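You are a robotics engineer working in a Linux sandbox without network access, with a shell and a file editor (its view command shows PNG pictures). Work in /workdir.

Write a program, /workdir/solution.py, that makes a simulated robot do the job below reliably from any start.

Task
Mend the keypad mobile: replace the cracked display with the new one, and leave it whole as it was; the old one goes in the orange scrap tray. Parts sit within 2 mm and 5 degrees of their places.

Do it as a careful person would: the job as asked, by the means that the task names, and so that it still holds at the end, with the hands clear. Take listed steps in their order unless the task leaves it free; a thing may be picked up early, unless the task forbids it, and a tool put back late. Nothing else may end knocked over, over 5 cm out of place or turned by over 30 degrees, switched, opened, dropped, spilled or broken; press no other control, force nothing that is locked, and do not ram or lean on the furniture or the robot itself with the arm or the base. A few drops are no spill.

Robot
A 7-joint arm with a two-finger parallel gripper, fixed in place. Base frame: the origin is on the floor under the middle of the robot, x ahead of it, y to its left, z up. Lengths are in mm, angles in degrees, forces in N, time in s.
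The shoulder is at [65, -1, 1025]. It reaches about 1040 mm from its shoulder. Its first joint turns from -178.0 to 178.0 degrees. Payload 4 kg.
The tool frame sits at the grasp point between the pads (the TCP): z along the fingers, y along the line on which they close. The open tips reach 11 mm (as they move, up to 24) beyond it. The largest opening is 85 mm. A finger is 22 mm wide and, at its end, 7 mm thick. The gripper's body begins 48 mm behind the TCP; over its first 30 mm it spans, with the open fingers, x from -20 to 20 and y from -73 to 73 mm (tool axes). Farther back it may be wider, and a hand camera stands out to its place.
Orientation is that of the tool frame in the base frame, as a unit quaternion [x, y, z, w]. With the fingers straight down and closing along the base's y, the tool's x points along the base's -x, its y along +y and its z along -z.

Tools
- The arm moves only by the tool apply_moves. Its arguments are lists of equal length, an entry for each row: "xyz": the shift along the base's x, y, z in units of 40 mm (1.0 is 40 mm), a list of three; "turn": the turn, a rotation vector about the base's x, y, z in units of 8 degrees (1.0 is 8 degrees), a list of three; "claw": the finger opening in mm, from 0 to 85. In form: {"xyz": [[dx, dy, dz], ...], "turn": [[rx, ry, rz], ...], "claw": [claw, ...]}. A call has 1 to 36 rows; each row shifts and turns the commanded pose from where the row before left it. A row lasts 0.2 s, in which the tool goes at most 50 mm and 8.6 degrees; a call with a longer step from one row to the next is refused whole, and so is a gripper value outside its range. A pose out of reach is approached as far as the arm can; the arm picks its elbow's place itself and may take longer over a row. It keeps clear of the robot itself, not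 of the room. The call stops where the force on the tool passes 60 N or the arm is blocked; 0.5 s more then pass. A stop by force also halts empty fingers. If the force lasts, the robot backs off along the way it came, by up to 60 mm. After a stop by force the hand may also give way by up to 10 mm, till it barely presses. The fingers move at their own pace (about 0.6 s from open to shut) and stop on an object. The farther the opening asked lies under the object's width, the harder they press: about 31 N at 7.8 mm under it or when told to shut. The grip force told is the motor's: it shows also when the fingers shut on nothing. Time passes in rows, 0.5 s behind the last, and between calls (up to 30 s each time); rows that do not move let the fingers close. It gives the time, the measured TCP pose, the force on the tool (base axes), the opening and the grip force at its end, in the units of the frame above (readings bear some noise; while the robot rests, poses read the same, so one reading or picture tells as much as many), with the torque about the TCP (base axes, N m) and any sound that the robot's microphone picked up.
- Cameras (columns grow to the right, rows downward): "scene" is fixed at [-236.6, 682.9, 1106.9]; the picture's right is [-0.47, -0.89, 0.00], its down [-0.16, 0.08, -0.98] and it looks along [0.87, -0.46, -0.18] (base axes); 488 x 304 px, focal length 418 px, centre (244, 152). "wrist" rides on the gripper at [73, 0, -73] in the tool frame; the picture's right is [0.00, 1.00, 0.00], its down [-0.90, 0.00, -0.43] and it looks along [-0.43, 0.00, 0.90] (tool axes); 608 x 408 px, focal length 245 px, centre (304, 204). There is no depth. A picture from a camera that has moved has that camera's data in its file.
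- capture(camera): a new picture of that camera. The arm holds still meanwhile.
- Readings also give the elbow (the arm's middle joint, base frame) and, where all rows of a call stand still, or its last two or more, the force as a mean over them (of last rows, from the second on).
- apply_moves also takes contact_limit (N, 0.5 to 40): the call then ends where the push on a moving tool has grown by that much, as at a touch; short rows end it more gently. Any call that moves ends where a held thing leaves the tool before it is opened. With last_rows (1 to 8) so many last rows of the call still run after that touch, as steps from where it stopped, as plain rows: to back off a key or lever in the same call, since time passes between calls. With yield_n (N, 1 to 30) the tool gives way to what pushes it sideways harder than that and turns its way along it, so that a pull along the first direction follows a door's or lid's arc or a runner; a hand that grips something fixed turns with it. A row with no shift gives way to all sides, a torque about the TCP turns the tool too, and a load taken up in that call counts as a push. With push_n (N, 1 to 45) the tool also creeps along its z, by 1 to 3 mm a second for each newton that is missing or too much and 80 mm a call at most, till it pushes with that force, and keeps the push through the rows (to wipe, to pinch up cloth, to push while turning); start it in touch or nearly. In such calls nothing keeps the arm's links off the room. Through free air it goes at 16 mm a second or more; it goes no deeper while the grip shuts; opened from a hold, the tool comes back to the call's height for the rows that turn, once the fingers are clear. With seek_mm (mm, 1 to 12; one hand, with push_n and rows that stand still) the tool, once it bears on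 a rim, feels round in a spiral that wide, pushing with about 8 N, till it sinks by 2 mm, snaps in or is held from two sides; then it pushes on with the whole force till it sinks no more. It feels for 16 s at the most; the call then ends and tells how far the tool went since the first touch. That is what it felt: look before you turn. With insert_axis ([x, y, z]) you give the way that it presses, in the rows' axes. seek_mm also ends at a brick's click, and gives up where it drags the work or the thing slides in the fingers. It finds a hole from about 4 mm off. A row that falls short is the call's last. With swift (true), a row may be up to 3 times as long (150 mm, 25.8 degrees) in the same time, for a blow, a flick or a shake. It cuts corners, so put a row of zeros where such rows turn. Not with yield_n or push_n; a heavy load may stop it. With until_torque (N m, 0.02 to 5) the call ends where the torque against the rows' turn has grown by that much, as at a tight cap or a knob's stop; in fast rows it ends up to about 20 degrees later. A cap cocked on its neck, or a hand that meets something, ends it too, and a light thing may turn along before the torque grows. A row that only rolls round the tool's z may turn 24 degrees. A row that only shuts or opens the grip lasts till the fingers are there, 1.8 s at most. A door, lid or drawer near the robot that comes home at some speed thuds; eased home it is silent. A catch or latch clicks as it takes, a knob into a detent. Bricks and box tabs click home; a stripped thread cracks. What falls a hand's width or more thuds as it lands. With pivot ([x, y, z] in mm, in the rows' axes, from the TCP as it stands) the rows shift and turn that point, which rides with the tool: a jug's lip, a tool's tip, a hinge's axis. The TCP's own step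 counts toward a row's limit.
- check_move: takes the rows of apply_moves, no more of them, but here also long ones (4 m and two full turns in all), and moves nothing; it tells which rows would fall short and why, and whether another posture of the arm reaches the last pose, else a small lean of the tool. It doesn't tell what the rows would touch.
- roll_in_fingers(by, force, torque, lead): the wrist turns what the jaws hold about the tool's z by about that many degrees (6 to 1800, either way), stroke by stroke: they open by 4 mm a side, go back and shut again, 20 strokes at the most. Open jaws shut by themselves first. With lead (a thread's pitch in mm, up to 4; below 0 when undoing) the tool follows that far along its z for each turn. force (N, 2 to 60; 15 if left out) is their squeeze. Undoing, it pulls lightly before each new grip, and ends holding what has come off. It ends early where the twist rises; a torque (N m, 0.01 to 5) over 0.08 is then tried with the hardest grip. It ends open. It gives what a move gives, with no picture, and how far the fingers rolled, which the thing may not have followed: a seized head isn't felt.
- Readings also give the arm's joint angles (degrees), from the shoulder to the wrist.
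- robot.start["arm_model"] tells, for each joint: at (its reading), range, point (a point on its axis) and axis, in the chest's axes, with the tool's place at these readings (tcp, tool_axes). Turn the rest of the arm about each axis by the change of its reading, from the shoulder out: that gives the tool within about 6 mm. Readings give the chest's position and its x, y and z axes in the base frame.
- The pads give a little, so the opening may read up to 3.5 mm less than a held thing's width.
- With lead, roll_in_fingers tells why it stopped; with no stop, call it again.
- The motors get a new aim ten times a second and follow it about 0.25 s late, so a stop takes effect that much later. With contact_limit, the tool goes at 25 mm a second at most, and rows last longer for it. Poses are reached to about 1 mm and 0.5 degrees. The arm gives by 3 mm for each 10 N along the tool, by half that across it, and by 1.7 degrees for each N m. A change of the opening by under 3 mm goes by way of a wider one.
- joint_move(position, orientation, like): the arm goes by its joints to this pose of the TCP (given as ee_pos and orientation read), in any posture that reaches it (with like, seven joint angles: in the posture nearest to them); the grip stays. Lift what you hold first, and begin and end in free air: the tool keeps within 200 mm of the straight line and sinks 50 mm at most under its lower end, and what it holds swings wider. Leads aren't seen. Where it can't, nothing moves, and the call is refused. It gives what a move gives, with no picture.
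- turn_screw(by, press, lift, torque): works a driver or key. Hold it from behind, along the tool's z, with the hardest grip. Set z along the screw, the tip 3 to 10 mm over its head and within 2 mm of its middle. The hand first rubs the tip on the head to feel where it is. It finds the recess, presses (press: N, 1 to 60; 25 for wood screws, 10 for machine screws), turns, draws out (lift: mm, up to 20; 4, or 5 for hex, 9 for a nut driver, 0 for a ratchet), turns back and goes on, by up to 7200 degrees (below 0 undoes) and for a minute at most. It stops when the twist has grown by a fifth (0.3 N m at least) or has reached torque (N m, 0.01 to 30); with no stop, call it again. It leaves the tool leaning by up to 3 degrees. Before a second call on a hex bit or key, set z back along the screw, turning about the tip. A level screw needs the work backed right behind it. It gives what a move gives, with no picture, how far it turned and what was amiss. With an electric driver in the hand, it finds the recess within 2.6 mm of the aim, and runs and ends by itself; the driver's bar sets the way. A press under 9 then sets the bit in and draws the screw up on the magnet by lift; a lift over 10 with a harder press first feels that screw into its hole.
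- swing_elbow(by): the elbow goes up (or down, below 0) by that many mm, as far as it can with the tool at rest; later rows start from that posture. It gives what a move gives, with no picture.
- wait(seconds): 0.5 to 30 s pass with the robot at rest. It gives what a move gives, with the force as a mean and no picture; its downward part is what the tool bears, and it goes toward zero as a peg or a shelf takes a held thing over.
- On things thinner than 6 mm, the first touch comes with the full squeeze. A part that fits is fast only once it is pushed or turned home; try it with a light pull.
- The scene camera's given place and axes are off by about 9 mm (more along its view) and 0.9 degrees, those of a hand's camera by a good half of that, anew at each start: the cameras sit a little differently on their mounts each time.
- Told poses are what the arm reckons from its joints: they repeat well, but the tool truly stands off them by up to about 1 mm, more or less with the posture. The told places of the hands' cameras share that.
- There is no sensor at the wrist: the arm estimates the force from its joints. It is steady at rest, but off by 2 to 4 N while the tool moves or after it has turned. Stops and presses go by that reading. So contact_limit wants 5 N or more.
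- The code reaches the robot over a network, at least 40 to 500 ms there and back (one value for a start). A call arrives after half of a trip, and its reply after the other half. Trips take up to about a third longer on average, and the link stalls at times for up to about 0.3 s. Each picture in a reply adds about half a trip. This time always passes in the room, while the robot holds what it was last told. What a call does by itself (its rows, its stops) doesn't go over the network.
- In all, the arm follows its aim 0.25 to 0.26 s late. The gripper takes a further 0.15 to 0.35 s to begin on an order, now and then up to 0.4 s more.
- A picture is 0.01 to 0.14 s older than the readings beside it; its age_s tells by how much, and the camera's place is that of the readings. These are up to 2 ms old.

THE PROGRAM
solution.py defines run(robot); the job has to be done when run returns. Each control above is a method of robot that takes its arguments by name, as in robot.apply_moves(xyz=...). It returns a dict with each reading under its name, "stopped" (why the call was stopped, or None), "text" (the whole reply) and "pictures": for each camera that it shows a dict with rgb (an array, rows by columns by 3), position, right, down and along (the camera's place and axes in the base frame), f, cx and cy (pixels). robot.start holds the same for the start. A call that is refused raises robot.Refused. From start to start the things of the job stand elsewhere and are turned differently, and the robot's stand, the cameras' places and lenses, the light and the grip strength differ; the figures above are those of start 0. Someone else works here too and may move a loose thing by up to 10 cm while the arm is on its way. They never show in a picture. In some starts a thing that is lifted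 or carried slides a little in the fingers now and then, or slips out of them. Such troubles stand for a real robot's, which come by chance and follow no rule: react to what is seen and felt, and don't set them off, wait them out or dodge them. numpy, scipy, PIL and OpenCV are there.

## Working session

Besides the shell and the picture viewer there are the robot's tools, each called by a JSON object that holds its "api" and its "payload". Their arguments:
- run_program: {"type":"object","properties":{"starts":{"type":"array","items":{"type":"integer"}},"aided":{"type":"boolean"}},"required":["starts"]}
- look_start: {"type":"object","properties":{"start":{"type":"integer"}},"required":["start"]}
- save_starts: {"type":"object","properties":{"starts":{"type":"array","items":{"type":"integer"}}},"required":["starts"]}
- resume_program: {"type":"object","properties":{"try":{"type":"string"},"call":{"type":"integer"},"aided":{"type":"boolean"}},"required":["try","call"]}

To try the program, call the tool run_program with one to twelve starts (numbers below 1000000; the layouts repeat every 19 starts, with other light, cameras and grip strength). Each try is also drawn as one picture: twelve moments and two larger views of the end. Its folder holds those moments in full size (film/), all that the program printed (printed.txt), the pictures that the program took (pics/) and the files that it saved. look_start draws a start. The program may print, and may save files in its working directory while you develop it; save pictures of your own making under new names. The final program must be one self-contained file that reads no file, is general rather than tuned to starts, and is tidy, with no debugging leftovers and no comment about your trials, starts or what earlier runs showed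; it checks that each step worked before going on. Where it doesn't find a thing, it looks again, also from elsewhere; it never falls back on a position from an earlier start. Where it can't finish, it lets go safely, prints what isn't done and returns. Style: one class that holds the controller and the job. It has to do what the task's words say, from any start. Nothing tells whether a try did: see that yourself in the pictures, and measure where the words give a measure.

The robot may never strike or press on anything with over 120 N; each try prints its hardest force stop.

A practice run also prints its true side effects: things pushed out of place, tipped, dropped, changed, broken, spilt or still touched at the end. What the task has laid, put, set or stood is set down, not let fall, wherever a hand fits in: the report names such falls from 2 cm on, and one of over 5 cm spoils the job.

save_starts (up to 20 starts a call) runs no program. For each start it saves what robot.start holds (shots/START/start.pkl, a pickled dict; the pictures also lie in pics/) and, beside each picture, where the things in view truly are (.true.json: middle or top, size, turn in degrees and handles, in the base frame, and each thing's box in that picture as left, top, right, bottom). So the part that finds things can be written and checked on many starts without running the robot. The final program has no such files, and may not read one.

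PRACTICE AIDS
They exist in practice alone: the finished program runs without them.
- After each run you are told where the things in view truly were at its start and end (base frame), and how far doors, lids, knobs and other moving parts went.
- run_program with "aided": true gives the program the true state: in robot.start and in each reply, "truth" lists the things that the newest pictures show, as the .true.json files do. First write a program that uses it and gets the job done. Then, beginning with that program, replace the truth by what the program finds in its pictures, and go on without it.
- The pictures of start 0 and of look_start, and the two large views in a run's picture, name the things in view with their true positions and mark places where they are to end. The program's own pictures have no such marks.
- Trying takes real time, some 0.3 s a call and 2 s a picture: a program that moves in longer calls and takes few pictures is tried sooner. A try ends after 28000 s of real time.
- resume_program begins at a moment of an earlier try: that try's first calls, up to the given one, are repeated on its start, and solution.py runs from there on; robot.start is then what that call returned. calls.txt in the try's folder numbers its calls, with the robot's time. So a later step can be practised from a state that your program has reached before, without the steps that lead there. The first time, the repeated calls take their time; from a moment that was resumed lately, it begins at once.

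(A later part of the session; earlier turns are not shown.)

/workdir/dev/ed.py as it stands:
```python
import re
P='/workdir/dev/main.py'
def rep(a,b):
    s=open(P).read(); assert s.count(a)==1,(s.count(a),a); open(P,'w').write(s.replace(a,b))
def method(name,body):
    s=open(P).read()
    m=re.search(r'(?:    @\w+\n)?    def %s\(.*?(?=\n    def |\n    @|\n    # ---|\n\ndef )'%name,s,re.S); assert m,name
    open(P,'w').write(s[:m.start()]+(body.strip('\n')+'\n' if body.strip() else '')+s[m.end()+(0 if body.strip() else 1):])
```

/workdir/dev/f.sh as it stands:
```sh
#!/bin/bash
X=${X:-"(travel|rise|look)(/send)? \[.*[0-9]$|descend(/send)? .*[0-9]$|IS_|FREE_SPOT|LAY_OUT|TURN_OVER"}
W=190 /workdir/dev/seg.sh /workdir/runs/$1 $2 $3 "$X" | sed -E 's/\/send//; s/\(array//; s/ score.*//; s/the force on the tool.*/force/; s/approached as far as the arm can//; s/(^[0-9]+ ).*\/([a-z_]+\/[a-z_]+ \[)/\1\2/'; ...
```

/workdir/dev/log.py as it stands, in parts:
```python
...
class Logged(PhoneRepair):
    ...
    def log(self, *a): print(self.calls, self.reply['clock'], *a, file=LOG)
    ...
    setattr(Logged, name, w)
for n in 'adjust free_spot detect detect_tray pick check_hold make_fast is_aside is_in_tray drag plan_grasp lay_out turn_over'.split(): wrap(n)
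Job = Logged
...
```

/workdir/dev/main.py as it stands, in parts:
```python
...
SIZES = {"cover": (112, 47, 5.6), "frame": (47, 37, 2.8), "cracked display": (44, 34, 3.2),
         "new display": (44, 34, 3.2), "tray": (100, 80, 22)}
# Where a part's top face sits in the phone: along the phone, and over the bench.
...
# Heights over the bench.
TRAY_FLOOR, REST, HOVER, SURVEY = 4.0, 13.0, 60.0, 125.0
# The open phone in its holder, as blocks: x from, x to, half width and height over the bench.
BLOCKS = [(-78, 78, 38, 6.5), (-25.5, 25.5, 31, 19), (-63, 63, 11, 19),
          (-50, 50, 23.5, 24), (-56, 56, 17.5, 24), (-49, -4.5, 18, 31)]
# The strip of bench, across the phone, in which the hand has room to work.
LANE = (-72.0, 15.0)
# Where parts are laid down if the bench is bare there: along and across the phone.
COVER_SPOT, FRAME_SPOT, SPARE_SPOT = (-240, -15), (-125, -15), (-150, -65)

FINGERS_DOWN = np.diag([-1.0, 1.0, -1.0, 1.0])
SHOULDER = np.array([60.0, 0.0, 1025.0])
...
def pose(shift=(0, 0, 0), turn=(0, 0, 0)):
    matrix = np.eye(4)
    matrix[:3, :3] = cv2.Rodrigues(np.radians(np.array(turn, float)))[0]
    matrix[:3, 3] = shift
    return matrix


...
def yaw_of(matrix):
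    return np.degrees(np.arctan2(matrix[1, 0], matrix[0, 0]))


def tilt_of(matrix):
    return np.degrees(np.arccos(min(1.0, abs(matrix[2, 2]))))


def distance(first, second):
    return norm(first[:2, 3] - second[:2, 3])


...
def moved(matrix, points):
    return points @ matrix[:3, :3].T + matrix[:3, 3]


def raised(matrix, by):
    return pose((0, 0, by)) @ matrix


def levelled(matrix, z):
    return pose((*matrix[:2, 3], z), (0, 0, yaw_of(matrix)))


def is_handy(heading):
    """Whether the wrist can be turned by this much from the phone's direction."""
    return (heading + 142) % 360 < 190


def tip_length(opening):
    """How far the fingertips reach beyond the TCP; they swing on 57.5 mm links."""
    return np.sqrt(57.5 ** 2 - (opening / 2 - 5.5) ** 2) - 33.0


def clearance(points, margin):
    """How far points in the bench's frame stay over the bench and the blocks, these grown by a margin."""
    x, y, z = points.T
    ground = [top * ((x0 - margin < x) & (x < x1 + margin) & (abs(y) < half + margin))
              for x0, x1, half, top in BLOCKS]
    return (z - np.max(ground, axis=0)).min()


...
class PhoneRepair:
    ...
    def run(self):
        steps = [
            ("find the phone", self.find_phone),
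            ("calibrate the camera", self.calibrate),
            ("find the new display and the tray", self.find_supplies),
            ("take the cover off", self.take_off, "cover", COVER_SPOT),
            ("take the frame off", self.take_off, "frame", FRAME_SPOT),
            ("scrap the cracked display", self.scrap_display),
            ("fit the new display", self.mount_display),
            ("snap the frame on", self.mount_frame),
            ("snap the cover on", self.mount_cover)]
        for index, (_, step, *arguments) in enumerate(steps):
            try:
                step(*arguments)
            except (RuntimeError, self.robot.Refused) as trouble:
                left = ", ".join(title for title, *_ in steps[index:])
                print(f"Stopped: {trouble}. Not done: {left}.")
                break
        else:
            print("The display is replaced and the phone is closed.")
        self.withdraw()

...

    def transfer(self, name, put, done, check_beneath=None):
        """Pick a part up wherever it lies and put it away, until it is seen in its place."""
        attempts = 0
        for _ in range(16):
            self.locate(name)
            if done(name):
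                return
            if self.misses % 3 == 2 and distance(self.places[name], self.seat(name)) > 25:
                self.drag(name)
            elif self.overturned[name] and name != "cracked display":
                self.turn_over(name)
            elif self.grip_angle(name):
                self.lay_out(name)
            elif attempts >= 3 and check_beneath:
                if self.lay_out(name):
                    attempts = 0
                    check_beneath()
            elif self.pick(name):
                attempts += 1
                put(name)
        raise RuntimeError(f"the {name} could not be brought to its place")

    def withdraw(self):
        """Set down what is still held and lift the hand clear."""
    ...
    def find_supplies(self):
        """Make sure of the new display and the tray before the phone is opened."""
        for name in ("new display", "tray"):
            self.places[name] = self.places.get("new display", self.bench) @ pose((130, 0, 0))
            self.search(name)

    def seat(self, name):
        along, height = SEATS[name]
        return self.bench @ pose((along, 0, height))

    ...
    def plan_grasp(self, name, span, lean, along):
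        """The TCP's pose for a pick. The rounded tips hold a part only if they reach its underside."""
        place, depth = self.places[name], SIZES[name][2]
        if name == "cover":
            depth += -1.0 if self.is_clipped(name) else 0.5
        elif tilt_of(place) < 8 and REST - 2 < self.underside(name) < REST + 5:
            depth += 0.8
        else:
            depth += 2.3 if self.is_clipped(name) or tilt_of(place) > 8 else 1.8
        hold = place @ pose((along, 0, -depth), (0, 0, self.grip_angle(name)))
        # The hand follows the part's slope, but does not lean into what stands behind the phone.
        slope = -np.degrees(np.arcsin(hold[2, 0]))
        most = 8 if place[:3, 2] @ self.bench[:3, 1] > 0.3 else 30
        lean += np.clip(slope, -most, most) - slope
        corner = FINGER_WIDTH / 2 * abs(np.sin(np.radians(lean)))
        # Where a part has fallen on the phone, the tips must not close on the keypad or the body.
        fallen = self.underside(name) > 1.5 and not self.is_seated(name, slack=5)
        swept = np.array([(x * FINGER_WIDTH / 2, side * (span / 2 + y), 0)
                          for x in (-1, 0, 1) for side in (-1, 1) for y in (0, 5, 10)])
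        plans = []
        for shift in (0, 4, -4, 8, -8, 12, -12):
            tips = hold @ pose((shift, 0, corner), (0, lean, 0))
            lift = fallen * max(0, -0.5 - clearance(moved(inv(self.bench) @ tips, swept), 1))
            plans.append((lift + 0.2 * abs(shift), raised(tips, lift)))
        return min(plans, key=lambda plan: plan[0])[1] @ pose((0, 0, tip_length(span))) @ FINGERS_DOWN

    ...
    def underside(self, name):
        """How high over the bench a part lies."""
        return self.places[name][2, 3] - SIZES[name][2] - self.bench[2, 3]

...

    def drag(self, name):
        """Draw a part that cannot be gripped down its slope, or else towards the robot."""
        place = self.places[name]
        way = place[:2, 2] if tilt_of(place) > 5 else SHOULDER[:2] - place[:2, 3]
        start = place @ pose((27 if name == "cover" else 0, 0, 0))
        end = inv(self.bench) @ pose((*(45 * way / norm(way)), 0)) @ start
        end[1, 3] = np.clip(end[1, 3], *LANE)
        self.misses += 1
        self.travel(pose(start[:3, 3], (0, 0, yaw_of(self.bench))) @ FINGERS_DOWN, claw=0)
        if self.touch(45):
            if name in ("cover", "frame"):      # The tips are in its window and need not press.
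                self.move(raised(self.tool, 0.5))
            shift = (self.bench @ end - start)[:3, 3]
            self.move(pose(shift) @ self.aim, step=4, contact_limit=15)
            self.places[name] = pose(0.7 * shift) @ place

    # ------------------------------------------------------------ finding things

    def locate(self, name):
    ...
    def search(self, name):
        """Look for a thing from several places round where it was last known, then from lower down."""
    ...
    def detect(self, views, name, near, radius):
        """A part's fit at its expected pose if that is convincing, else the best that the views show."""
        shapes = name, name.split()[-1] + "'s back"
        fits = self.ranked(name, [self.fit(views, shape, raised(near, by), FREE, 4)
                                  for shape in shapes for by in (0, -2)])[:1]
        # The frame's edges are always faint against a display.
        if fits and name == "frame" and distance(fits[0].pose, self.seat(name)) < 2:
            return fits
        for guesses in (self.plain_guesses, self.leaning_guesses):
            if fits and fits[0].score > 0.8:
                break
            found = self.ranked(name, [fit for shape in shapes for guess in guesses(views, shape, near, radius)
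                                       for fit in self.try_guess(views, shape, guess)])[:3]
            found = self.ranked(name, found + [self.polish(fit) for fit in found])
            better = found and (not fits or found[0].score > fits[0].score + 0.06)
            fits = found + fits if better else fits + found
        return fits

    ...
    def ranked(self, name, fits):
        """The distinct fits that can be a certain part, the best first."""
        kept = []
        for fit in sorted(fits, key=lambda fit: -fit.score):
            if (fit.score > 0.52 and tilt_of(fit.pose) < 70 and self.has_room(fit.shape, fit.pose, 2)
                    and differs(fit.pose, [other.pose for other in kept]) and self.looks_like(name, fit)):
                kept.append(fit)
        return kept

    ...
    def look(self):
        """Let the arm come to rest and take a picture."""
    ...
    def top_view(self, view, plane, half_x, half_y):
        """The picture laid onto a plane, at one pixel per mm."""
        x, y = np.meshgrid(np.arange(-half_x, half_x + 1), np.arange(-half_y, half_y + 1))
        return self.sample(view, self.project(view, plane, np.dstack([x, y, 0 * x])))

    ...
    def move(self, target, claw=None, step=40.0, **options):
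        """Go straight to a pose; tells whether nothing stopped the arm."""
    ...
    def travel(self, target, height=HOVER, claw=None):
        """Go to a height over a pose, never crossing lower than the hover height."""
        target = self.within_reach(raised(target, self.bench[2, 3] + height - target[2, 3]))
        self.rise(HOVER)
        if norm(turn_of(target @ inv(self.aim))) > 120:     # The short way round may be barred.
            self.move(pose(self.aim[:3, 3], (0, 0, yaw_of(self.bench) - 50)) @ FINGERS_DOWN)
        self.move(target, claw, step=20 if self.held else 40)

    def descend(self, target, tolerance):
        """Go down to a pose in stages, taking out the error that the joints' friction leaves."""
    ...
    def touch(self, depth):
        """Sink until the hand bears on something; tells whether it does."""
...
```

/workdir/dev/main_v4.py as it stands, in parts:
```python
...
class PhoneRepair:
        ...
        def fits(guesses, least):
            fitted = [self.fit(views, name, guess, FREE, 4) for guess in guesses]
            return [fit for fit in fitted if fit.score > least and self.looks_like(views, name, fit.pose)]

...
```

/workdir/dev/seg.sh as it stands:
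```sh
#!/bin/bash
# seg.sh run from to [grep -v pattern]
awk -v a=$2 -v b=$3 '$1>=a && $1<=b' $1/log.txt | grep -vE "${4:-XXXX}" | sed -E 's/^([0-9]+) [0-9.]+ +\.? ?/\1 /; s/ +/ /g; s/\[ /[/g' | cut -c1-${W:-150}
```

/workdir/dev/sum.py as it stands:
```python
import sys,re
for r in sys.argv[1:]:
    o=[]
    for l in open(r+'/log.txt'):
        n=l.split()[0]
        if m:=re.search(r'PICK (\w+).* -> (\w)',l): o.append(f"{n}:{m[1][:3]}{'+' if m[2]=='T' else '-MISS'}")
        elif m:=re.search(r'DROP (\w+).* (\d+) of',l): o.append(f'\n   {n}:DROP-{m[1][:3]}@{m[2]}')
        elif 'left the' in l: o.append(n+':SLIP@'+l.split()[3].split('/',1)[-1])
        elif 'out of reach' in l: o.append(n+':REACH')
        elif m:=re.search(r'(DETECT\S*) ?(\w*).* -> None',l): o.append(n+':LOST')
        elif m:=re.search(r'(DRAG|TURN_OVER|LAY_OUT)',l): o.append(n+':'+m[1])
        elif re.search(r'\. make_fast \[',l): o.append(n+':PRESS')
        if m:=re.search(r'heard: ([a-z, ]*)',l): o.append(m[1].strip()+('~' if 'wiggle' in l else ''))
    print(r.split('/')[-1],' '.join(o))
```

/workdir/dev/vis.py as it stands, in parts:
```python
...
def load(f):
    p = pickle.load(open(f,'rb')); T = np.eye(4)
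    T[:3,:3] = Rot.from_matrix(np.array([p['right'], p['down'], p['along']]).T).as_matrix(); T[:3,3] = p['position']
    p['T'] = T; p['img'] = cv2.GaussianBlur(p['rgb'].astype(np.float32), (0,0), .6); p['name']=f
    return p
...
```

View /tmp/m.png

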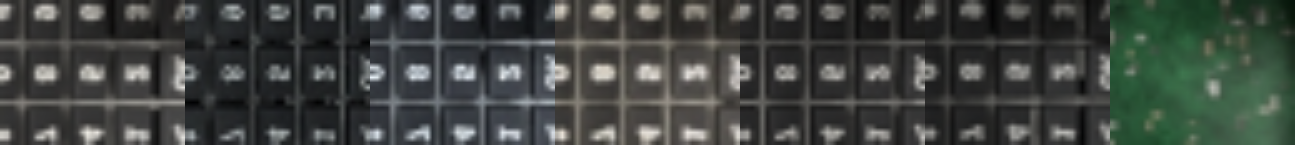

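```bash
cd /workdir/dev && python - <<'E'
from ed import *
rep('''# The open phone in its holder, as blocks: x from, x to, half width and height over the bench.
''','''# The open phone in its holder, as blocks: x from, x to, half width and height over the bench.
# The last is the keypad, with a margin because a light push unclips it.
''')
rep("(-49, -4.5, 18, 31)]","(-49, -4.5, 18, 32.3)]")
rep("(-240, -15), (-125, -15), (-150, -65)","(-240, 0), (-125, 0), (-150, -65)")
rep('''        for shift in (0, 4, -4, 8, -8, 12, -12):
            tips = hold @ pose((shift, 0, corner), (0, lean, 0))
            lift = fallen * max(0, -0.5 - clearance(moved(inv(self.bench) @ tips, swept), 1))
            plans.append((lift + 0.2 * abs(shift), raised(tips, lift)))''','''        for shift in range(-16, 17, 4):
            tips = hold @ pose((shift, 0, corner), (0, lean, 0))
            sunk = -clearance(moved(inv(self.bench) @ tips, swept), 1)
            lift = fallen * max(0, sunk - 0.5 - 0.4 * (self.misses % 3))
            plans.append((lift + 0.12 * abs(shift), raised(tips, lift)))''')
method('drag','''
    def drag(self, name):
        """Press on the low edge of a part that cannot be gripped and draw it away from what it leans on."""
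        place = inv(self.bench) @ self.places[name]
        way = place[:3, 2] if tilt_of(place) > 5 else moved(inv(self.bench), SHOULDER) - place[:3, 3]
        way = way * (1, 1, 0) / norm(way[:2])
        x, y, _ = np.array(SIZES[name]) / 2
        edges = moved(place, np.array([(x, 0, 0), (-x, 0, 0), (0, y, 0), (0, -y, 0)]))
        shift, across = 35 * way, place[1, 3]
        barred = across + shift[1] - np.clip(across + shift[1], min(across, LANE[0]), max(across, LANE[1]))
        shift = self.bench[:3, :3] @ (shift - (abs(barred), barred, 0))
        start = self.bench @ pose(edges[(edges @ way).argmax()] + (0, 0, tip_length(0))) @ FINGERS_DOWN
        self.misses += 1
        self.travel(start, claw=0)
        if self.touch(45):
            self.move(pose(shift) @ self.aim, step=3, push_n=6)
            self.aim, self.places[name] = self.tool, pose(0.7 * shift) @ self.places[name]
''')
rep('''            if self.misses % 3 == 2 and distance(self.places[name], self.seat(name)) > 25:
''','''            if self.misses % 3 == 2 and self.underside(name) < BOARD - 2:
''')
rep("TRAY_FLOOR, REST, HOVER, SURVEY = 4.0, 13.0, 60.0, 125.0","TRAY_FLOOR, REST, BOARD, KEYS, HOVER, SURVEY = 4.0, 13.0, 24.0, 31.0, 60.0, 125.0")
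rep('''        for guesses in (self.plain_guesses, self.leaning_guesses):
            if fits and fits[0].score > 0.8:
                break
''','''        for guesses, enough in ((self.plain_guesses, 0.8), (self.leaning_guesses, 0.8 * (name == "frame"))):
            if fits and fits[0].score > enough:
                break
''')
rep('''        kept = []
        for fit in sorted(fits, key=lambda fit: -fit.score):
            if (fit.score > 0.52 and''','''        kept, least = [], 0.42 if name == "cover" else 0.52
        for fit in sorted(fits, key=lambda fit: -fit.score):
            if (fit.score > least and''')
rep('''            ("snap the cover on", self.mount_cover)]''','''            ("snap the cover on", self.mount_cover),
            ("leave the phone whole", self.check_keypad)]''')
rep('''    def transfer(self''','''    def check_keypad(self):
        """The keys, and not the green board, must show in the cover's window."""
        self.travel(self.bench @ FINGERS_DOWN)
        window = self.top_view(self.look(), self.bench @ pose((-27, 0, KEYS)), 18, 14)
        red, green, blue = window.transpose(2, 0, 1)
        if np.mean((green > 1.25 * red + 5) & (green > 1.1 * blue)) > 0.4:
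            raise RuntimeError("the keypad is missing")

    def transfer(self''')
E
cat > mkres.py <<'E'
# mkres.py run call "python statements" : solution.py that resumes with the state of the first picture after the call
import sys,glob,pickle,base64
r,call,code=sys.argv[1],int(sys.argv[2]),sys.argv[3]
f=[f for f in sorted(glob.glob(f'/workdir/runs/{r}/p_*.pkl')) if int(f.split('/p_')[1][:3])>call][0]
st=base64.b64encode(pickle.dumps(pickle.load(open(f,'rb'))['state'])).decode()
open('/workdir/solution.py','w').write(open('/workdir/dev/main.py').read()+open('/workdir/dev/log.py').read()+f'''
import base64
class Job(Logged):
    def run(self):
        vars(self).update(pickle.loads(base64.b64decode("{st}"))); self.aim = self.tool; self.known = {{}}
        try:
            {code}
        except RuntimeError as e: print(e)
        self.withdraw()
''')
E
grep -E "^ *(78|79|80|81|82)\b" ../runs/020_start9/calls.txt | cut -c1-100; python mkres.py 020_start9 79 'self.transfer("cover", self.put_aside, self.is_aside)'
```

```text
78 98.7 s apply_moves
79 99.8 s apply_moves
80 101.1 s apply_moves
81 101.8 s apply_moves
82 101.8 s capture
```

{"api": "resume_program", "payload": {"try": "020_start9", "call": 79, "aided": true}}

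```text
start 9: the program ran to its end; ended at 500 s after 217 calls; force stops 0; side effects: none; picture: runs/021_start9/film.png
truly, at the start (base frame, mm): new display middle [449.0, 253.0, 815.0], turned -34.0 degrees; keypad phone middle [364.0, 392.0, 821.0], turned -45.0 degrees; black keypad middle [345.0, 412.0, 827.0], turned -45.0 degrees; red front cover middle [364.0, 392.0, 827.0], turned -45.0 degrees; cracked display middle [383.0, 374.0, 826.0], turned -45.0 degrees; scrap top [573.0, 177.0, 804.0], turned -45.0 degrees; keypad phone leaflet middle [476.0, 505.0, 933.0], turned -45.0 degrees
truly, at the end (base frame, mm): new display middle [449.0, 253.0, 815.0], turned -34.0 degrees; keypad phone middle [364.0, 392.0, 821.0], turned -45.0 degrees; black keypad middle [345.0, 412.0, 827.0], turned -45.0 degrees; steel screen frame middle [383.0, 374.0, 827.0], turned -45.0 degrees; red front cover middle [183.0, 551.0, 803.0], turned -45.0 degrees; cracked display middle [383.0, 374.0, 826.0], turned -45.0 degrees; scrap top [573.0, 177.0, 804.0], turned -45.0 degrees; keypad phone leaflet middle [476.0, 505.0, 933.0], turned -45.0 degrees; scrap screen middle [192.0, 855.0, 820.0], turned -136.0 degrees; scrap phone middle [192.0, 855.0, 812.0], turned -138.0 degrees; scrap phone middle [194.0, 852.0, 804.0], turned -134.0 degrees; display rest middle [449.0, 253.0, 806.0], turned -34.0 degrees
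```

```bash
cd /workdir && python dev/sum.py runs/021*; grep -E "TRUE cover|drag|DETECT" runs/021_start9/log.txt | grep -v -E "travel|rise" | sed -E 's/ +/ /g; s/\(array//; s/score.*//; s/the force.*//' | cut -c1-120
```

```text
021_start9 101:cov-MISS 116:cov-MISS 127:DRAG 147:cov-MISS 161:cov-MISS 172:DRAG 192:cov-MISS 206:cov-MISS 217:DRAG 237:cov-MISS 251:cov-MISS 262:DRAG 284:cov+
85 101.8 TRUE cover [-86.6 -31.0 14.5] yaw -15.0 tilt 32 [800.0, 830.0]
88 103.4 DETECT cover -> ([-87.0, -32.3, 17.3, 31.7, -4.0, -14.8]), 'cover', 0.55) 
94 118.2 DETECT cover -> ([-87.1, -32.3, 17.3, 31.5, -4.1, -14.8]), 'cover', 0.61) 
105 142.8 TRUE cover [-85.9 -30.3 14.5] yaw -17.0 tilt 32 [800.0, 830.0]
108 144.5 DETECT cover -> ([-87.0, -31.6, 17.2, 31.2, -4.6, -16.7]), 'cover', 0.6) 
120 168.6 TRUE cover [-86.6 -29.6 14.5] yaw -18.0 tilt 32 [800.0, 830.0]
123 170.3 DETECT cover -> ([-87.0, -30.6, 17.3, 31.4, -4.8, -17.4]), 'cover', 0.61) 
125 188.2 . drag/touch [-93.4 -49.5 33.0 0.2 -0.2 -0.1] F [-0.0 -2.4 3.0] w 0.0 25.3 stopped in row 17: 
126 189.0 . drag/touch [-93.3 -49.3 32.7 0.3 -0.0 -0.1] F [ 0.4 -2.1 4.7] w 0.0 26.3
127 191.9 . drag [-103.9 -80.8 24.0 0.7 0.1 -0.3] F [0.7 2.5 4.3] w 0.0 25.5
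134 196.3 DETECT cover -> ([-87.0, -30.6, 17.4, 30.8, -4.6, -17.5]), 'cover', 0.77) 
140 211.8 DETECT cover -> ([-86.9, -30.7, 17.3, 31.2, -4.8, -17.5]), 'cover', 0.62) 
151 234.3 TRUE cover [-85.2 -28.1 14.5] yaw -20.0 tilt 32 [800.0, 830.0]
154 236.1 DETECT cover -> ([-86.1, -29.4, 17.4, 31.2, -5.4, -19.9]), 'cover', 0.61) 
165 259.3 TRUE cover [-85.2 -28.1 14.5] yaw -21.0 tilt 32 [800.0, 830.0]
168 260.9 DETECT cover -> ([-86.0, -29.0, 17.3, 31.0, -5.7, -20.5]), 'cover', 0.61) 
170 278.4 . drag/touch [-93.2 -50.6 31.6 -0.5 -0.2 -0.0] F [-0.9 -0.8 1.6] w 0.0 23.6 stopped in row 15: 
171 279.1 . drag/touch [-93.1 -50.4 31.3 -0.5 -0.2 -0.0] F [-0.0 -0.3 3.7] w 0.0 24.1
172 282.1 . drag [-105.8 -81.6 23.8 -0.1 -0.0 -0.0] F [0.1 3.2 5.3] w 0.0 24.2
176 284.9 TRUE cover [-84.5 -26.0 14.5] yaw -25.0 tilt 32 [800.0, 830.0]
179 286.5 DETECT cover -> ([-85.8, -27.4, 17.5, 30.4, -6.4, -24.2]), 'cover', 0.76) 
185 301.3 DETECT cover -> ([-85.7, -27.2, 17.5, 30.9, -6.7, -24.1]), 'cover', 0.62) 
196 323.3 TRUE cover [-85.2 -26.7 14.5] yaw -27.0 tilt 32 [800.0, 830.0]
199 324.8 DETECT cover -> ([-86.0, -27.3, 17.4, 30.6, -7.3, -26.3]), 'cover', 0.61) 
210 348.8 TRUE cover [-84.5 -24.6 14.5] yaw -27.0 tilt 32 [800.0, 830.0]
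213 350.3 DETECT cover -> ([-85.4, -26.2, 17.2, 30.7, -7.3, -26.3]), 'cover', 0.62) 
215 367.8 . drag/touch [-94.8 -45.9 32.4 -0.4 -0.0 -0.0] F [-1.8 -1.1 2.1] w 0.0 23.4 stopped in row 16: 
216 368.6 . drag/touch [-94.7 -45.7 32.1 -0.3 -0.1 -0.0] F [-1.8 -1.0 3.6] w 0.0 23.9
217 371.5 . drag [-110.0 -75.1 24.0 0.0 -0.1 -0.1] F [0.6 3.0 5.5] w 0.0 24.5
224 376.3 DETECT cover -> ([-85.7, -26.0, 17.5, 30.2, -7.2, -26.5]), 'cover', 0.72) 
230 392.5 DETECT cover -> ([-85.4, -26.0, 17.4, 30.6, -7.4, -26.4]), 'cover', 0.61) 
241 417.1 TRUE cover [-85.2 -26.7 14.5] yaw -30.0 tilt 32 [800.0, 830.0]
244 418.7 DETECT cover -> ([-86.5, -27.6, 17.1, 29.7, -8.0, -29.2]), 'cover', 0.64) 
255 441.6 TRUE cover [-84.5 -27.4 6.5] yaw -34.0 tilt 10 [800.0, 814.0]
258 443.2 DETECT cover -> ([-85.1, -27.4, 10.3, 8.6, -2.5, -34.5]), 'cover', 0.87) 
260 448.6 . drag/touch [-99.9 -49.1 30.4 -0.4 0.1 0.1] F [-0.4 1.1 0.6] w 0.0 21.7 stopped in row 17: 
261 449.3 . drag/touch [-99.9 -49.1 30.1 -0.3 0.1 0.1] F [0.3 0.6 2.5] w 0.0 21.9
262 452.3 . drag [-118.4 -75.8 24.0 -0.0 0.1 0.1] F [2.1 4.5 5.6] w 0.0 21.2
266 455.7 TRUE cover [-85.2 -28.1 6.5] yaw -34.0 tilt 10 [800.0, 814.0]
269 457.2 DETECT cover -> ([-85.9, -28.5, 10.2, 9.0, -2.7, -34.4]), 'cover', 0.82) 
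275 473.4 DETECT cover -> ([-85.5, -28.5, 9.9, 8.6, -2.8, -34.4]), 'cover', 0.88) 
295 497.2 TRUE cover [-240.0 -15.9 2.5] yaw 0.0 tilt 0 [800.0, 806.0]
298 498.8 DETECT cover -> ([-240.8, -15.7, 6.1, 0.2, 0.2, 0.3]), 'cover', 0.86) 
```

```bash
cd /workdir/dev && python - <<'E'
from ed import *
method('drag','''
    def nudge(self, name):
        """Push a part that cannot be gripped towards the open bench, with the shut fingertips."""
        place, plans = inv(self.bench) @ self.places[name], []
        for angle, offset, stroke in product((0, 90, 180, 270), (0, -8, 8), (60, 25)):
            edge = place @ pose(turn=(0, 0, angle)) @ pose((-SIZES[name][angle % 180 > 0] / 2, offset, 0))
            start = levelled(edge, edge[2, 3] - SIZES[name][2] + 0.8 - tilt_of(place) / 15) @ pose((-16, 0, 0))
            swept = moved(start, np.array(list(product(range(-11, stroke + 12, 5), (-8, 8), [0]))))
            x, y = place[:2, 3] + stroke * start[:2, 0]
            if (clearance(swept, 1) > 0 and self.avoids_others(name, swept)
                    and min(LANE[0], place[1, 3] - 5) < y < max(LANE[1], place[1, 3] + 5)):
                plans.append((np.hypot(x / 2, y) - abs(offset), self.bench @ start, stroke))
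        self.misses += 1
        if plans:
            _, start, stroke = max(plans, key=lambda plan: plan[0])
            about = 0 if is_handy(yaw_of(inv(self.bench) @ start)) else 180
            hand = start @ pose((0, 0, tip_length(0)), (0, 0, about)) @ FINGERS_DOWN
            self.travel(hand, claw=0)
            self.descend(hand, tolerance=1)
            push = pose(stroke * start[:3, 0])
            self.move(push @ self.aim, step=4, contact_limit=10)
            self.places[name] = push @ self.places[name]

    def avoids_others(self, name, points):
        """Whether points in the bench's frame keep off every known thing but the named one."""
        return not any((abs(moved(inv(place) @ self.bench, points) * (2, 2, 0)) < np.add(SIZES[other], 4)).all(1).any()
                       for other, place in self.places.items() if other != name)
''')
rep("self.drag(name)","self.nudge(name)")
rep('''"tray": (100, 80, 22)}''','''"tray": (100, 80, 22), "rest": (30, 20, 13)}''')
rep('''            self.search(name)

    def seat(''','''            self.search(name)
        self.places["rest"] = self.places["new display"]

    def seat(''')
E
sed -i 's/drag plan_grasp/nudge plan_grasp/' log.py; sed -i 's/DRAG|/DRAG|NUDGE|/' sum.py;  python mkres.py 020_start9 79 'self.transfer("cover", self.put_aside, self.is_aside)'
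```

```text
(no output)
```

{"api": "resume_program", "payload": {"try": "020_start9", "call": 79, "aided": true}}

```text
start 9: the program ran to its end; ended at 222 s after 79 calls; force stops 0; side effects: none; picture: runs/022_start9/film.png
truly, at the start (base frame, mm): new display middle [449.0, 253.0, 815.0], turned -34.0 degrees; keypad phone middle [364.0, 392.0, 821.0], turned -45.0 degrees; black keypad middle [345.0, 412.0, 827.0], turned -45.0 degrees; red front cover middle [364.0, 392.0, 827.0], turned -45.0 degrees; cracked display middle [383.0, 374.0, 826.0], turned -45.0 degrees; scrap top [573.0, 177.0, 804.0], turned -45.0 degrees; keypad phone leaflet middle [476.0, 505.0, 933.0], turned -45.0 degrees
truly, at the end (base frame, mm): new display middle [449.0, 253.0, 815.0], turned -34.0 degrees; keypad phone middle [364.0, 392.0, 821.0], turned -45.0 degrees; black keypad middle [345.0, 412.0, 827.0], turned -45.0 degrees; steel screen frame middle [383.0, 374.0, 827.0], turned -45.0 degrees; red front cover middle [184.0, 552.0, 803.0], turned -45.0 degrees; cracked display middle [383.0, 374.0, 826.0], turned -45.0 degrees; scrap top [573.0, 177.0, 804.0], turned -45.0 degrees; keypad phone leaflet middle [476.0, 505.0, 933.0], turned -45.0 degrees; scrap screen middle [194.0, 852.0, 817.0], turned -132.0 degrees; scrap screen middle [192.0, 855.0, 820.0], turned -136.0 degrees; scrap phone middle [192.0, 855.0, 812.0], turned -138.0 degrees; scrap phone middle [194.0, 852.0, 804.0], turned -134.0 degrees; display rest middle [449.0, 253.0, 806.0], turned -34.0 degrees
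```

```bash
cd /workdir && python dev/sum.py runs/022*; grep -E "TRUE cover|nudge" runs/022_start9/log.txt | grep -v -E "travel|rise" | sed -E 's/ +/ /g; s/\(array//; s/score.*//; s/the force.*//' | cut -c1-120; cd dev; python mkres.py 020_start5 326 'self.mount_frame()'
```

```text
022_start9 101:cov-MISS 117:cov-MISS 129:NUDGE 146:cov+
85 101.8 TRUE cover [-86.6 -31.0 14.5] yaw -15.0 tilt 32 [800.0, 830.0]
105 142.4 TRUE cover [-85.9 -30.3 14.5] yaw -16.0 tilt 32 [800.0, 830.0]
121 168.7 TRUE cover [-86.6 -29.6 14.5] yaw -18.0 tilt 32 [800.0, 830.0]
126 184.9 . nudge/descend [-19.3 -52.7 38.0 0.2 -0.2 -18.3] F [-0.8 0.9 -0.5] w 0.0 23.1
127 185.7 . nudge/descend [-18.3 -53.1 37.4 0.3 -0.1 -18.3] F [-0.7 1.1 0.3] w 0.0 23.3
128 186.4 . nudge/descend [-18.3 -52.9 33.6 0.3 -0.1 -17.8] F [0.1 0.8 1.0] w 0.0 22.5
129 189.9 . nudge [-76.1 -33.5 34.3 0.3 -0.1 -17.8] F [-0.2 -1.5 -1.1] w 0.0 22.7
133 193.0 TRUE cover [-136.8 -13.2 2.5] yaw -18.0 tilt 0 [800.0, 806.0]
157 218.8 TRUE cover [-240.0 -14.5 2.5] yaw 0.0 tilt 0 [800.0, 806.0]
```

{"api": "resume_program", "payload": {"try": "020_start5", "call": 326, "aided": true}}

```text
start 5: the program ran to its end; ended at 665 s after 52 calls; force stops 0; side effects: none; picture: runs/023_start5/film.png
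truly, at the start (base frame, mm): new display middle [571.0, 270.0, 815.0], turned -48.0 degrees; keypad phone middle [435.0, 392.0, 821.0], turned -45.0 degrees; black keypad middle [416.0, 412.0, 827.0], turned -45.0 degrees; red front cover middle [435.0, 392.0, 827.0], turned -45.0 degrees; cracked display middle [453.0, 374.0, 826.0], turned -45.0 degrees; scrap top [643.0, 177.0, 804.0], turned -45.0 degrees; display rest middle [571.0, 270.0, 806.0], turned -48.0 degrees; orange scrap tray middle [643.0, 177.0, 811.0], turned -45.0 degrees
truly, at the end (base frame, mm): new display middle [453.0, 374.0, 826.0], turned -45.0 degrees; keypad phone middle [435.0, 392.0, 821.0], turned -45.0 degrees; black keypad middle [416.0, 412.0, 827.0], turned -45.0 degrees; steel screen frame middle [453.0, 374.0, 827.0], turned -45.0 degrees; red front cover middle [255.0, 552.0, 803.0], turned -45.0 degrees; cracked display middle [637.0, 189.0, 806.0], turned -51.0 degrees; scrap top [643.0, 177.0, 804.0], turned -45.0 degrees; keypad phone leaflet middle [547.0, 505.0, 933.0], turned -45.0 degrees; display rest middle [571.0, 270.0, 806.0], turned -48.0 degrees; orange scrap tray middle [643.0, 177.0, 811.0], turned -45.0 degrees; screen warmer middle [714.0, 629.0, 839.0], turned 135.0 degrees
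truly, parts that move: glass cleaner trigger turns from 0 (shut) to 20 (open) degrees: -0 at the start, -0 to -0 on the way, -0 at the end
```

```bash
cd /workdir && python dev/sum.py runs/023*; dev/f.sh 023_start5 330 360 | cut -c1-130 | grep -v -E "TRUE (cover|new|phone|rest|tray|crack|leaf)"
```

```text
023_start5 351:fra+ snap pop snap
332 TRUE keypad [-28.3 -0.3 26.8] yaw 0.0 tilt 0 [824.0, 831.0]
332 TRUE frame [-21.2 -4.5 30.8] yaw 2.0 tilt 11 [824.0, 838.0]
335 DETECT frame -> ([-19.9, -3.8, 32.9, 8.7, 6.7, 1.1]), 'frame', 0.85)
341 DETECT frame -> ([-20.1, -4.0, 32.8, 8.7, 7.0, 1.2]), 'frame', 0.72)
341 MAKE_FAST frame -> False
341 PLAN_GRASP frame -> [-17.9 -6.6 52.9 1.8 -172.5 -13.1]
348 mount_frame/pick [-17.8 -6.4 53.1 8.6 6.8 1.2] F [0.0 -0.7 0.3] w 44.4 0.0
349 pick/grip [-17.7 -6.5 52.9 8.6 6.8 1.2] F [0.1 -0.4 0.5] w 37.1 12.6
350 mount_frame/pick [-18.2 -6.6 60.6 8.6 6.8 1.2] F [-0.1 0.5 -1.1] w 37.1 12.3
351 PICK frame -> True
353 TRUE frame [-20.5 -5.2 38.8] yaw 2.0 tilt 4 [836.0, 842.0]
353 CHECK_HOLD -> True in hand [0.4 0.3 -20.4 0.0 -0.0 0.1]
356 TRUE frame [24.1 -1.4 37.8] yaw 0.0 tilt 3 [835.0, 841.0]
356 CHECK_HOLD -> True in hand [-0.3 0.3 -20.4 0.0 -0.0 0.1]
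360 mount_frame/snap_on [26.5 -0.6 48.7 0.1 -0.2 -0.4] F [0.5 -0.1 4.8] w 37.1 12.4 heard: snap
```

```bash
cd /workdir && cp dev/main.py dev/main_v7.py && cat dev/main.py dev/log.py dev/x2.py > solution.py && python -c "import solution"
```

```text
(no output)
```

{"api": "run_program", "payload": {"starts": [10,11,12,15,16,17], "aided": true}}

```text
start 10: the program ran to its end; ended at 625 s after 492 calls; force stops 0; side effects: none; picture: runs/024_start10/film.png
truly, at the start (base frame, mm): new display middle [533.0, 409.0, 815.0], turned -24.0 degrees; keypad phone middle [435.0, 534.0, 821.0], turned -45.0 degrees; black keypad middle [416.0, 553.0, 827.0], turned -45.0 degrees; red front cover middle [435.0, 534.0, 827.0], turned -45.0 degrees; cracked display middle [453.0, 515.0, 826.0], turned -45.0 degrees; scrap top [643.0, 318.0, 804.0], turned -45.0 degrees; display rest middle [533.0, 409.0, 806.0], turned -24.0 degrees; keypad phone leaflet middle [547.0, 646.0, 933.0], turned -45.0 degrees; orange scrap tray middle [643.0, 318.0, 811.0], turned -45.0 degrees
truly, at the end (base frame, mm): new display middle [453.0, 516.0, 826.0], turned -46.0 degrees; keypad phone middle [435.0, 534.0, 821.0], turned -45.0 degrees; black keypad middle [416.0, 553.0, 827.0], turned -45.0 degrees; red front cover middle [435.0, 534.0, 827.0], turned -45.0 degrees; cracked display middle [646.0, 321.0, 806.0], turned -45.0 degrees; scrap top [647.0, 322.0, 804.0], turned -45.0 degrees; keypad phone leaflet middle [547.0, 646.0, 933.0], turned -45.0 degrees; display rest middle [534.0, 409.0, 806.0], turned -24.0 degrees; orange scrap tray middle [647.0, 322.0, 811.0], turned -45.0 degrees; screen warmer middle [714.0, 771.0, 839.0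], turned 135.0 degrees
truly, parts that move: glass cleaner trigger turns from 0 (shut) to 20 (open) degrees: -0 at the start, -0 to -0 on the way, -0 at the end
The display is replaced and the phone is closed.

start 11: the program ran to its end; ended at 1101 s after 615 calls; force stops 0; side effects: none; picture: runs/024_start11/film.png
truly, at the start (base frame, mm): new display middle [493.0, 364.0, 815.0], turned -57.0 degrees; keypad phone middle [400.0, 499.0, 821.0], turned -45.0 degrees; black keypad middle [380.0, 518.0, 827.0], turned -45.0 degrees; red front cover middle [400.0, 499.0, 827.0], turned -45.0 degrees; cracked display middle [418.0, 480.0, 826.0], turned -45.0 degrees; scrap top [608.0, 283.0, 804.0], turned -45.0 degrees; keypad phone leaflet middle [517.0, 598.0, 933.0], turned -44.0 degrees
truly, at the end (base frame, mm): new display middle [418.0, 480.0, 826.0], turned -45.0 degrees; keypad phone middle [400.0, 499.0, 821.0], turned -45.0 degrees; black keypad middle [380.0, 518.0, 827.0], turned -45.0 degrees; red front cover middle [400.0, 499.0, 827.0], turned -45.0 degrees; cracked display middle [608.0, 283.0, 806.0], turned -45.0 degrees; scrap top [608.0, 283.0, 804.0], turned -45.0 degrees; keypad phone leaflet middle [522.0, 603.0, 933.0], turned -46.0 degrees; display rest middle [496.0, 363.0, 806.0], turned -57.0 degrees; orange scrap tray middle [608.0, 283.0, 811.0], turned -45.0 degrees
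truly, parts that move: glass cleaner trigger turns from 0 (shut) to 20 (open) degrees: -0 at the start, -0 to -0 on the way, -0 at the end
The display is replaced and the phone is closed.

start 12: the program ran to its end; ended at 780 s after 467 calls; force stops 0; side effects: none; picture: runs/024_start12/film.png
truly, at the start (base frame, mm): new display middle [506.0, 226.0, 815.0], turned -73.0 degrees; keypad phone middle [400.0, 357.0, 821.0], turned -45.0 degrees; black keypad middle [380.0, 376.0, 827.0], turned -45.0 degrees; red front cover middle [400.0, 357.0, 827.0], turned -45.0 degrees; cracked display middle [418.0, 339.0, 826.0], turned -45.0 degrees; scrap top [608.0, 141.0, 804.0], turned -45.0 degrees; keypad phone leaflet middle [506.0, 469.0, 933.0], turned -46.0 degrees
truly, at the end (base frame, mm): new display middle [418.0, 339.0, 826.0], turned -44.0 degrees; keypad phone middle [400.0, 357.0, 821.0], turned -45.0 degrees; black keypad middle [380.0, 376.0, 827.0], turned -45.0 degrees; red front cover middle [400.0, 357.0, 827.0], turned -45.0 degrees; cracked display middle [607.0, 143.0, 806.0], turned -46.0 degrees; scrap top [608.0, 141.0, 804.0], turned -45.0 degrees; keypad phone leaflet middle [506.0, 469.0, 933.0], turned -46.0 degrees; display rest middle [509.0, 227.0, 806.0], turned -73.0 degrees; orange scrap tray middle [608.0, 141.0, 811.0], turned -45.0 degrees; screen warmer middle [679.0, 594.0, 839.0], turned 135.0 degrees
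truly, parts that move: glass cleaner trigger turns from 0 (shut) to 20 (open) degrees: -0 at the start, -0 to -0 on the way, -0 at the end
The display is replaced and the phone is closed.

start 15: the program ran to its end; ended at 688 s after 533 calls; force stops 0; side effects: none; picture: runs/024_start15/film.png
truly, at the start (base frame, mm): new display middle [544.0, 298.0, 815.0], turned -45.0 degrees; keypad phone middle [470.0, 428.0, 821.0], turned -45.0 degrees; black keypad middle [451.0, 447.0, 827.0], turned -45.0 degrees; red front cover middle [470.0, 428.0, 827.0], turned -45.0 degrees; cracked display middle [489.0, 409.0, 826.0], turned -45.0 degrees; scrap top [679.0, 212.0, 804.0], turned -45.0 degrees; display rest middle [544.0, 298.0, 806.0], turned -45.0 degrees; orange scrap tray middle [679.0, 212.0, 811.0], turned -45.0 degrees
truly, at the end (base frame, mm): new display middle [489.0, 409.0, 826.0], turned -45.0 degrees; keypad phone middle [470.0, 428.0, 821.0], turned -45.0 degrees; black keypad middle [451.0, 447.0, 827.0], turned -45.0 degrees; red front cover middle [470.0, 428.0, 827.0], turned -45.0 degrees; cracked display middle [677.0, 213.0, 806.0], turned -45.0 degrees; scrap top [678.0, 212.0, 804.0], turned -45.0 degrees; keypad phone leaflet middle [577.0, 536.0, 933.0], turned -44.0 degrees; display rest middle [545.0, 297.0, 806.0], turned -45.0 degrees; orange scrap tray middle [678.0, 212.0, 811.0], turned -45.0 degrees; screen warmer middle [750.0, 665.0, 839.0], turned 135.0 degrees
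truly, parts that move: glass cleaner trigger turns from 0 (shut) to 20 (open) degrees: -0 at the start, -0 to -0 on the way, -0 at the end
The display is replaced and the phone is closed.

start 16: the program ran to its end; ended at 677 s after 478 calls; force stops 0; side effects: none; picture: runs/024_start16/film.png
truly, at the start (base frame, mm): new display middle [412.0, 378.0, 815.0], turned -72.0 degrees; keypad phone middle [329.0, 499.0, 821.0], turned -45.0 degrees; black keypad middle [310.0, 518.0, 827.0], turned -45.0 degrees; red front cover middle [329.0, 499.0, 827.0], turned -45.0 degrees; cracked display middle [347.0, 480.0, 826.0], turned -45.0 degrees; scrap top [537.0, 283.0, 804.0], turned -45.0 degrees; orange scrap tray middle [537.0, 283.0, 811.0], turned -45.0 degrees; display rest middle [412.0, 378.0, 806.0], turned -72.0 degrees; glass cleaner trigger middle [801.0, 369.0, 1025.0], turned to -0.0 degrees (shut 0.0, open 20.0)
truly, at the end (base frame, mm): new display middle [347.0, 480.0, 826.0], turned -45.0 degrees; keypad phone middle [329.0, 499.0, 821.0], turned -45.0 degrees; black keypad middle [310.0, 518.0, 827.0], turned -45.0 degrees; red front cover middle [329.0, 499.0, 827.0], turned -45.0 degrees; keypad phone leaflet middle [426.0, 614.0, 933.0], turned -45.0 degrees; display rest middle [413.0, 377.0, 806.0], turned -72.0 degrees; orange scrap tray middle [539.0, 285.0, 811.0], turned -45.0 degrees; screen warmer middle [608.0, 735.0, 839.0], turned 135.0 degrees
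truly, parts that move: glass cleaner trigger turns from 0 (shut) to 20 (open) degrees: -0 at the start, -0 to -0 on the way, -0 at the end
The display is replaced and the phone is closed.

start 17: the program ran to its end; ended at 829 s after 521 calls; force stops 0; side effects: none; picture: runs/024_start17/film.png
truly, at the start (base frame, mm): new display middle [637.0, 261.0, 815.0], turned -43.0 degrees; keypad phone middle [541.0, 428.0, 821.0], turned -45.0 degrees; black keypad middle [522.0, 447.0, 827.0], turned -45.0 degrees; red front cover middle [541.0, 428.0, 827.0], turned -45.0 degrees; cracked display middle [559.0, 409.0, 826.0], turned -45.0 degrees; scrap top [750.0, 212.0, 804.0], turned -45.0 degrees
truly, at the end (base frame, mm): new display middle [559.0, 409.0, 826.0], turned -45.0 degrees; keypad phone middle [541.0, 428.0, 821.0], turned -45.0 degrees; black keypad middle [522.0, 447.0, 827.0], turned -45.0 degrees; red front cover middle [541.0, 428.0, 827.0], turned -45.0 degrees; cracked display middle [737.0, 228.0, 806.0], turned -42.0 degrees; scrap top [750.0, 212.0, 804.0], turned -45.0 degrees; keypad phone leaflet middle [653.0, 540.0, 933.0], turned -45.0 degrees; display rest middle [637.0, 261.0, 806.0], turned -43.0 degrees; orange scrap tray middle [750.0, 212.0, 811.0], turned -45.0 degrees; screen warmer middle [820.0, 665.0, 839.0], turned 135.0 degrees; warmer plug middle [898.0, 375.0, 844.0], turned 135.0 degrees; warmer cord middle [930.0, 476.0, 817.0]
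The display is replaced and the phone is closed.
```

```bash
cd /workdir; python dev/sum.py runs/024* | grep -E "start|MISS|LOST|pop.*pop|NUDGE|LAY|REACH|SLIP|@[0-9]+ pop" | cut -c1-300
```

```text
024_start10 pop 76:cov+ 
   76:DROP-cov@88 pop 111:fra+ 
   231:DROP-new@95 257:new+ 293:LOST 314:fra+ 
   395:DROP-cov@156 416:cov-MISS 430:cov-MISS 442:NUDGE 458:cov+ snap 481:PRESS
024_start11 pop 78:cov+ 
   137:DROP-fra@101 157:SLIP@grip 158:fra-MISS 171:SLIP@grip 172:fra-MISS 184:NUDGE 207:fra-MISS 207:LAY_OUT 224:fra-MISS 224:LAY_OUT 236:NUDGE 264:fra+ 293:cra+ 
024_start12 pop 77:cov+ 
024_start15 pop 79:cov+ 
   79:DROP-cov@161 pop 113:fra+ 
   113:DROP-fra@69 134:fra-MISS 150:fra+ 179:cra+ 
024_start16 pop 78:cov+ 
   134:DROP-fra@61 156:fra-MISS 172:fra+ 205:cra+ 
   205:DROP-cra@164 235:cra-MISS 235:LAY_OUT 251:cra+ 287:new+ 
024_start17 pop 76:cov+ 
   132:DROP-fra@55 154:fra-MISS 170:fra-MISS 184:fra-MISS 203:fra+ 210:LAY_OUT 234:cra+ 
   338:DROP-fra@88 367:fra-MISS 386:fra+ 393:LAY_OUT 409:fra+ snap 433:PRESS 457:cov+ 
```

```bash
cd /workdir && grep -E "TRUE (crack|tray)" runs/024_start16/log.txt | tail -3 | cut -c1-110; grep -E "TRUE (crack|tray)" runs/018_start0/log.txt | tail -2 | cut -c1-110; dev/f.sh 024_start11 140 265 | grep -E "TRUE frame|DETECT|pick|nudge|PLAN" | cut -c1-110
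```

```text
257 393.8       TRUE cracked [300.2  -2.3  39.4] yaw 0.0 tilt 3 [836.0, 842.0]
269 406.9       TRUE cracked [298.7  -0.9   6.4] yaw -1.0 tilt 0 [804.0, 807.0]
269 406.9       TRUE tray [300.2  -0.9  11.4] yaw 0.0 tilt 0 [800.0, 822.0]
220 252.4       TRUE cracked [298.6  -1.7   6.9] yaw -1.0 tilt 0 [804.0, 807.0]
220 252.4       TRUE tray [300.7  -2.4  11.9] yaw 0.0 tilt 0 [800.0, 822.0]
142 TRUE frame [-72.2 7.3 14.6] yaw -3.0 tilt 33 [800.0, 828.0]
145 DETECT frame -> ([-74.0, 7.3, 15.2, 0.7, -34.8, -2.3]), 'frame', 0.84)
151 DETECT frame -> ([-74.1, 7.1, 16.2, -0.6, -34.2, -2.7]), 'frame', 0.87)
151 PLAN_GRASP frame -> [-83.2 7.5 33.0 3.6 150.0 -0.7]
156 pick [-83.5 7.7 33.3 -0.7 -29.7 -2.8] F [0.4 0.4 1.0] w 44.4 0.0
157 pick/grip [-85.5 7.2 36.2 -0.7 -29.6 -2.9] F [-0.5 -1.1 0.8] w 45.2 0.1 stopped in row 2: the held thing l
158 pick/grip [-85.4 7.1 35.7 -0.6 -29.6 -2.8] F [-1.1 0.0 -0.2] w 48.5 0.0
162 TRUE frame [-72.2 7.3 14.6] yaw -4.0 tilt 33 [800.0, 828.0]
165 DETECT frame -> ([-73.8, 7.4, 16.2, -0.9, -33.5, -3.6]), 'frame', 0.9)
165 PLAN_GRASP frame -> [-82.8 7.9 32.6 4.8 149.9 -1.1]
170 pick [-82.5 7.7 31.7 -0.8 -30.2 -3.5] F [-1.5 -0.8 -1.2] w 44.4 0.1
171 pick/grip [-85.2 7.5 34.9 -0.5 -30.2 -3.5] F [-3.4 -1.3 -1.1] w 30.4 0.2 stopped in row 2: the held thing 
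172 pick/grip [-84.9 7.6 34.6 -0.6 -30.1 -3.5] F [-3.1 -1.4 -2.8] w 44.4 0.0
176 TRUE frame [-71.5 10.9 15.6] yaw -4.0 tilt 30 [801.0, 829.0]
179 DETECT frame -> ([-73.4, 11.0, 16.0, -3.3, -30.8, -4.2]), 'frame', 0.78)
184 nudge [-72.9 18.7 34.8 0.2 0.6 -94.9] F [0.6 2.0 -0.7] w 0.0 17.5 stopped in row 9: force
188 TRUE frame [-74.4 -13.2 14.6] yaw 4.0 tilt 31 [800.0, 827.0]
191 DETECT frame -> ([-75.6, -13.0, 14.5, 2.9, -31.2, 4.2]), 'frame', 0.7)
197 DETECT frame -> ([-75.8, -13.0, 15.5, 1.4, -31.8, 4.0]), 'frame', 0.75)
200 PLAN_GRASP frame -> [-84.4 -13.7 35.6 105.8 113.7 32.6]
205 lay_out/pick [-84.0 -13.8 35.1 26.0 -24.3 -83.4] F [1.1 2.9 3.2] w 54.4 0.1
206 pick/grip [-83.9 -13.6 35.2 25.5 -24.1 -83.3] F [2.1 0.9 1.8] w 40.8 0.0
207 pick/grip [-84.6 -14.1 36.7 25.6 -24.0 -83.4] F [2.1 -0.0 4.5] w 54.1 0.1
211 TRUE frame [-76.5 -11.0 13.6] yaw 10.0 tilt 31 [800.0, 827.0]
214 DETECT frame -> ([-78.3, -11.5, 15.1, 3.0, -30.9, 10.0]), 'frame', 0.82)
217 PLAN_GRASP frame -> [-86.7 -13.0 35.2 100.5 120.4 33.6]
222 lay_out/pick [-86.4 -13.5 35.0 26.0 -22.2 -77.5] F [0.5 1.3 -0.3] w 54.1 0.0
223 pick/grip [-86.6 -13.5 35.8 26.1 -22.1 -77.5] F [0.1 1.8 -0.5] w 40.8 0.1
224 pick/grip [-86.6 -13.5 35.7 26.1 -22.1 -77.5] F [0.4 1.8 -0.9] w 54.1 0.0
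228 TRUE frame [-77.2 -11.7 13.6] yaw 10.0 tilt 31 [800.0, 827.0]
231 DETECT frame -> ([-78.8, -11.6, 15.3, 3.2, -31.8, 10.0]), 'frame', 0.83)
236 nudge [-74.0 -36.4 35.9 -0.2 -0.6 -79.5] F [0.1 -0.6 -0.6] w 0.0 18.4
240 TRUE frame [-77.3 -38.6 7.6] yaw 6.0 tilt 11 [800.0, 814.0]
243 DETECT frame -> ([-77.9, -39.5, 8.8, 8.5, -7.6, 6.6]), 'frame', 0.83)
249 DETECT frame -> ([-77.9, -39.2, 8.8, 8.2, -7.4, 6.9]), 'frame', 0.88)
249 PLAN_GRASP frame -> [-76.1 -41.5 27.4 -10.4 171.8 12.4]
260 pick [-75.6 -41.0 27.2 8.5 -8.0 6.5] F [1.8 0.3 -0.1] w 44.4 0.0
261 pick/grip [-75.8 -41.4 28.3 8.7 -7.9 6.5] F [2.2 -0.1 3.1] w 37.2 12.6
262 pick [-76.1 -41.4 35.3 8.6 -8.0 6.5] F [1.1 0.4 -1.7] w 37.2 13.6
```

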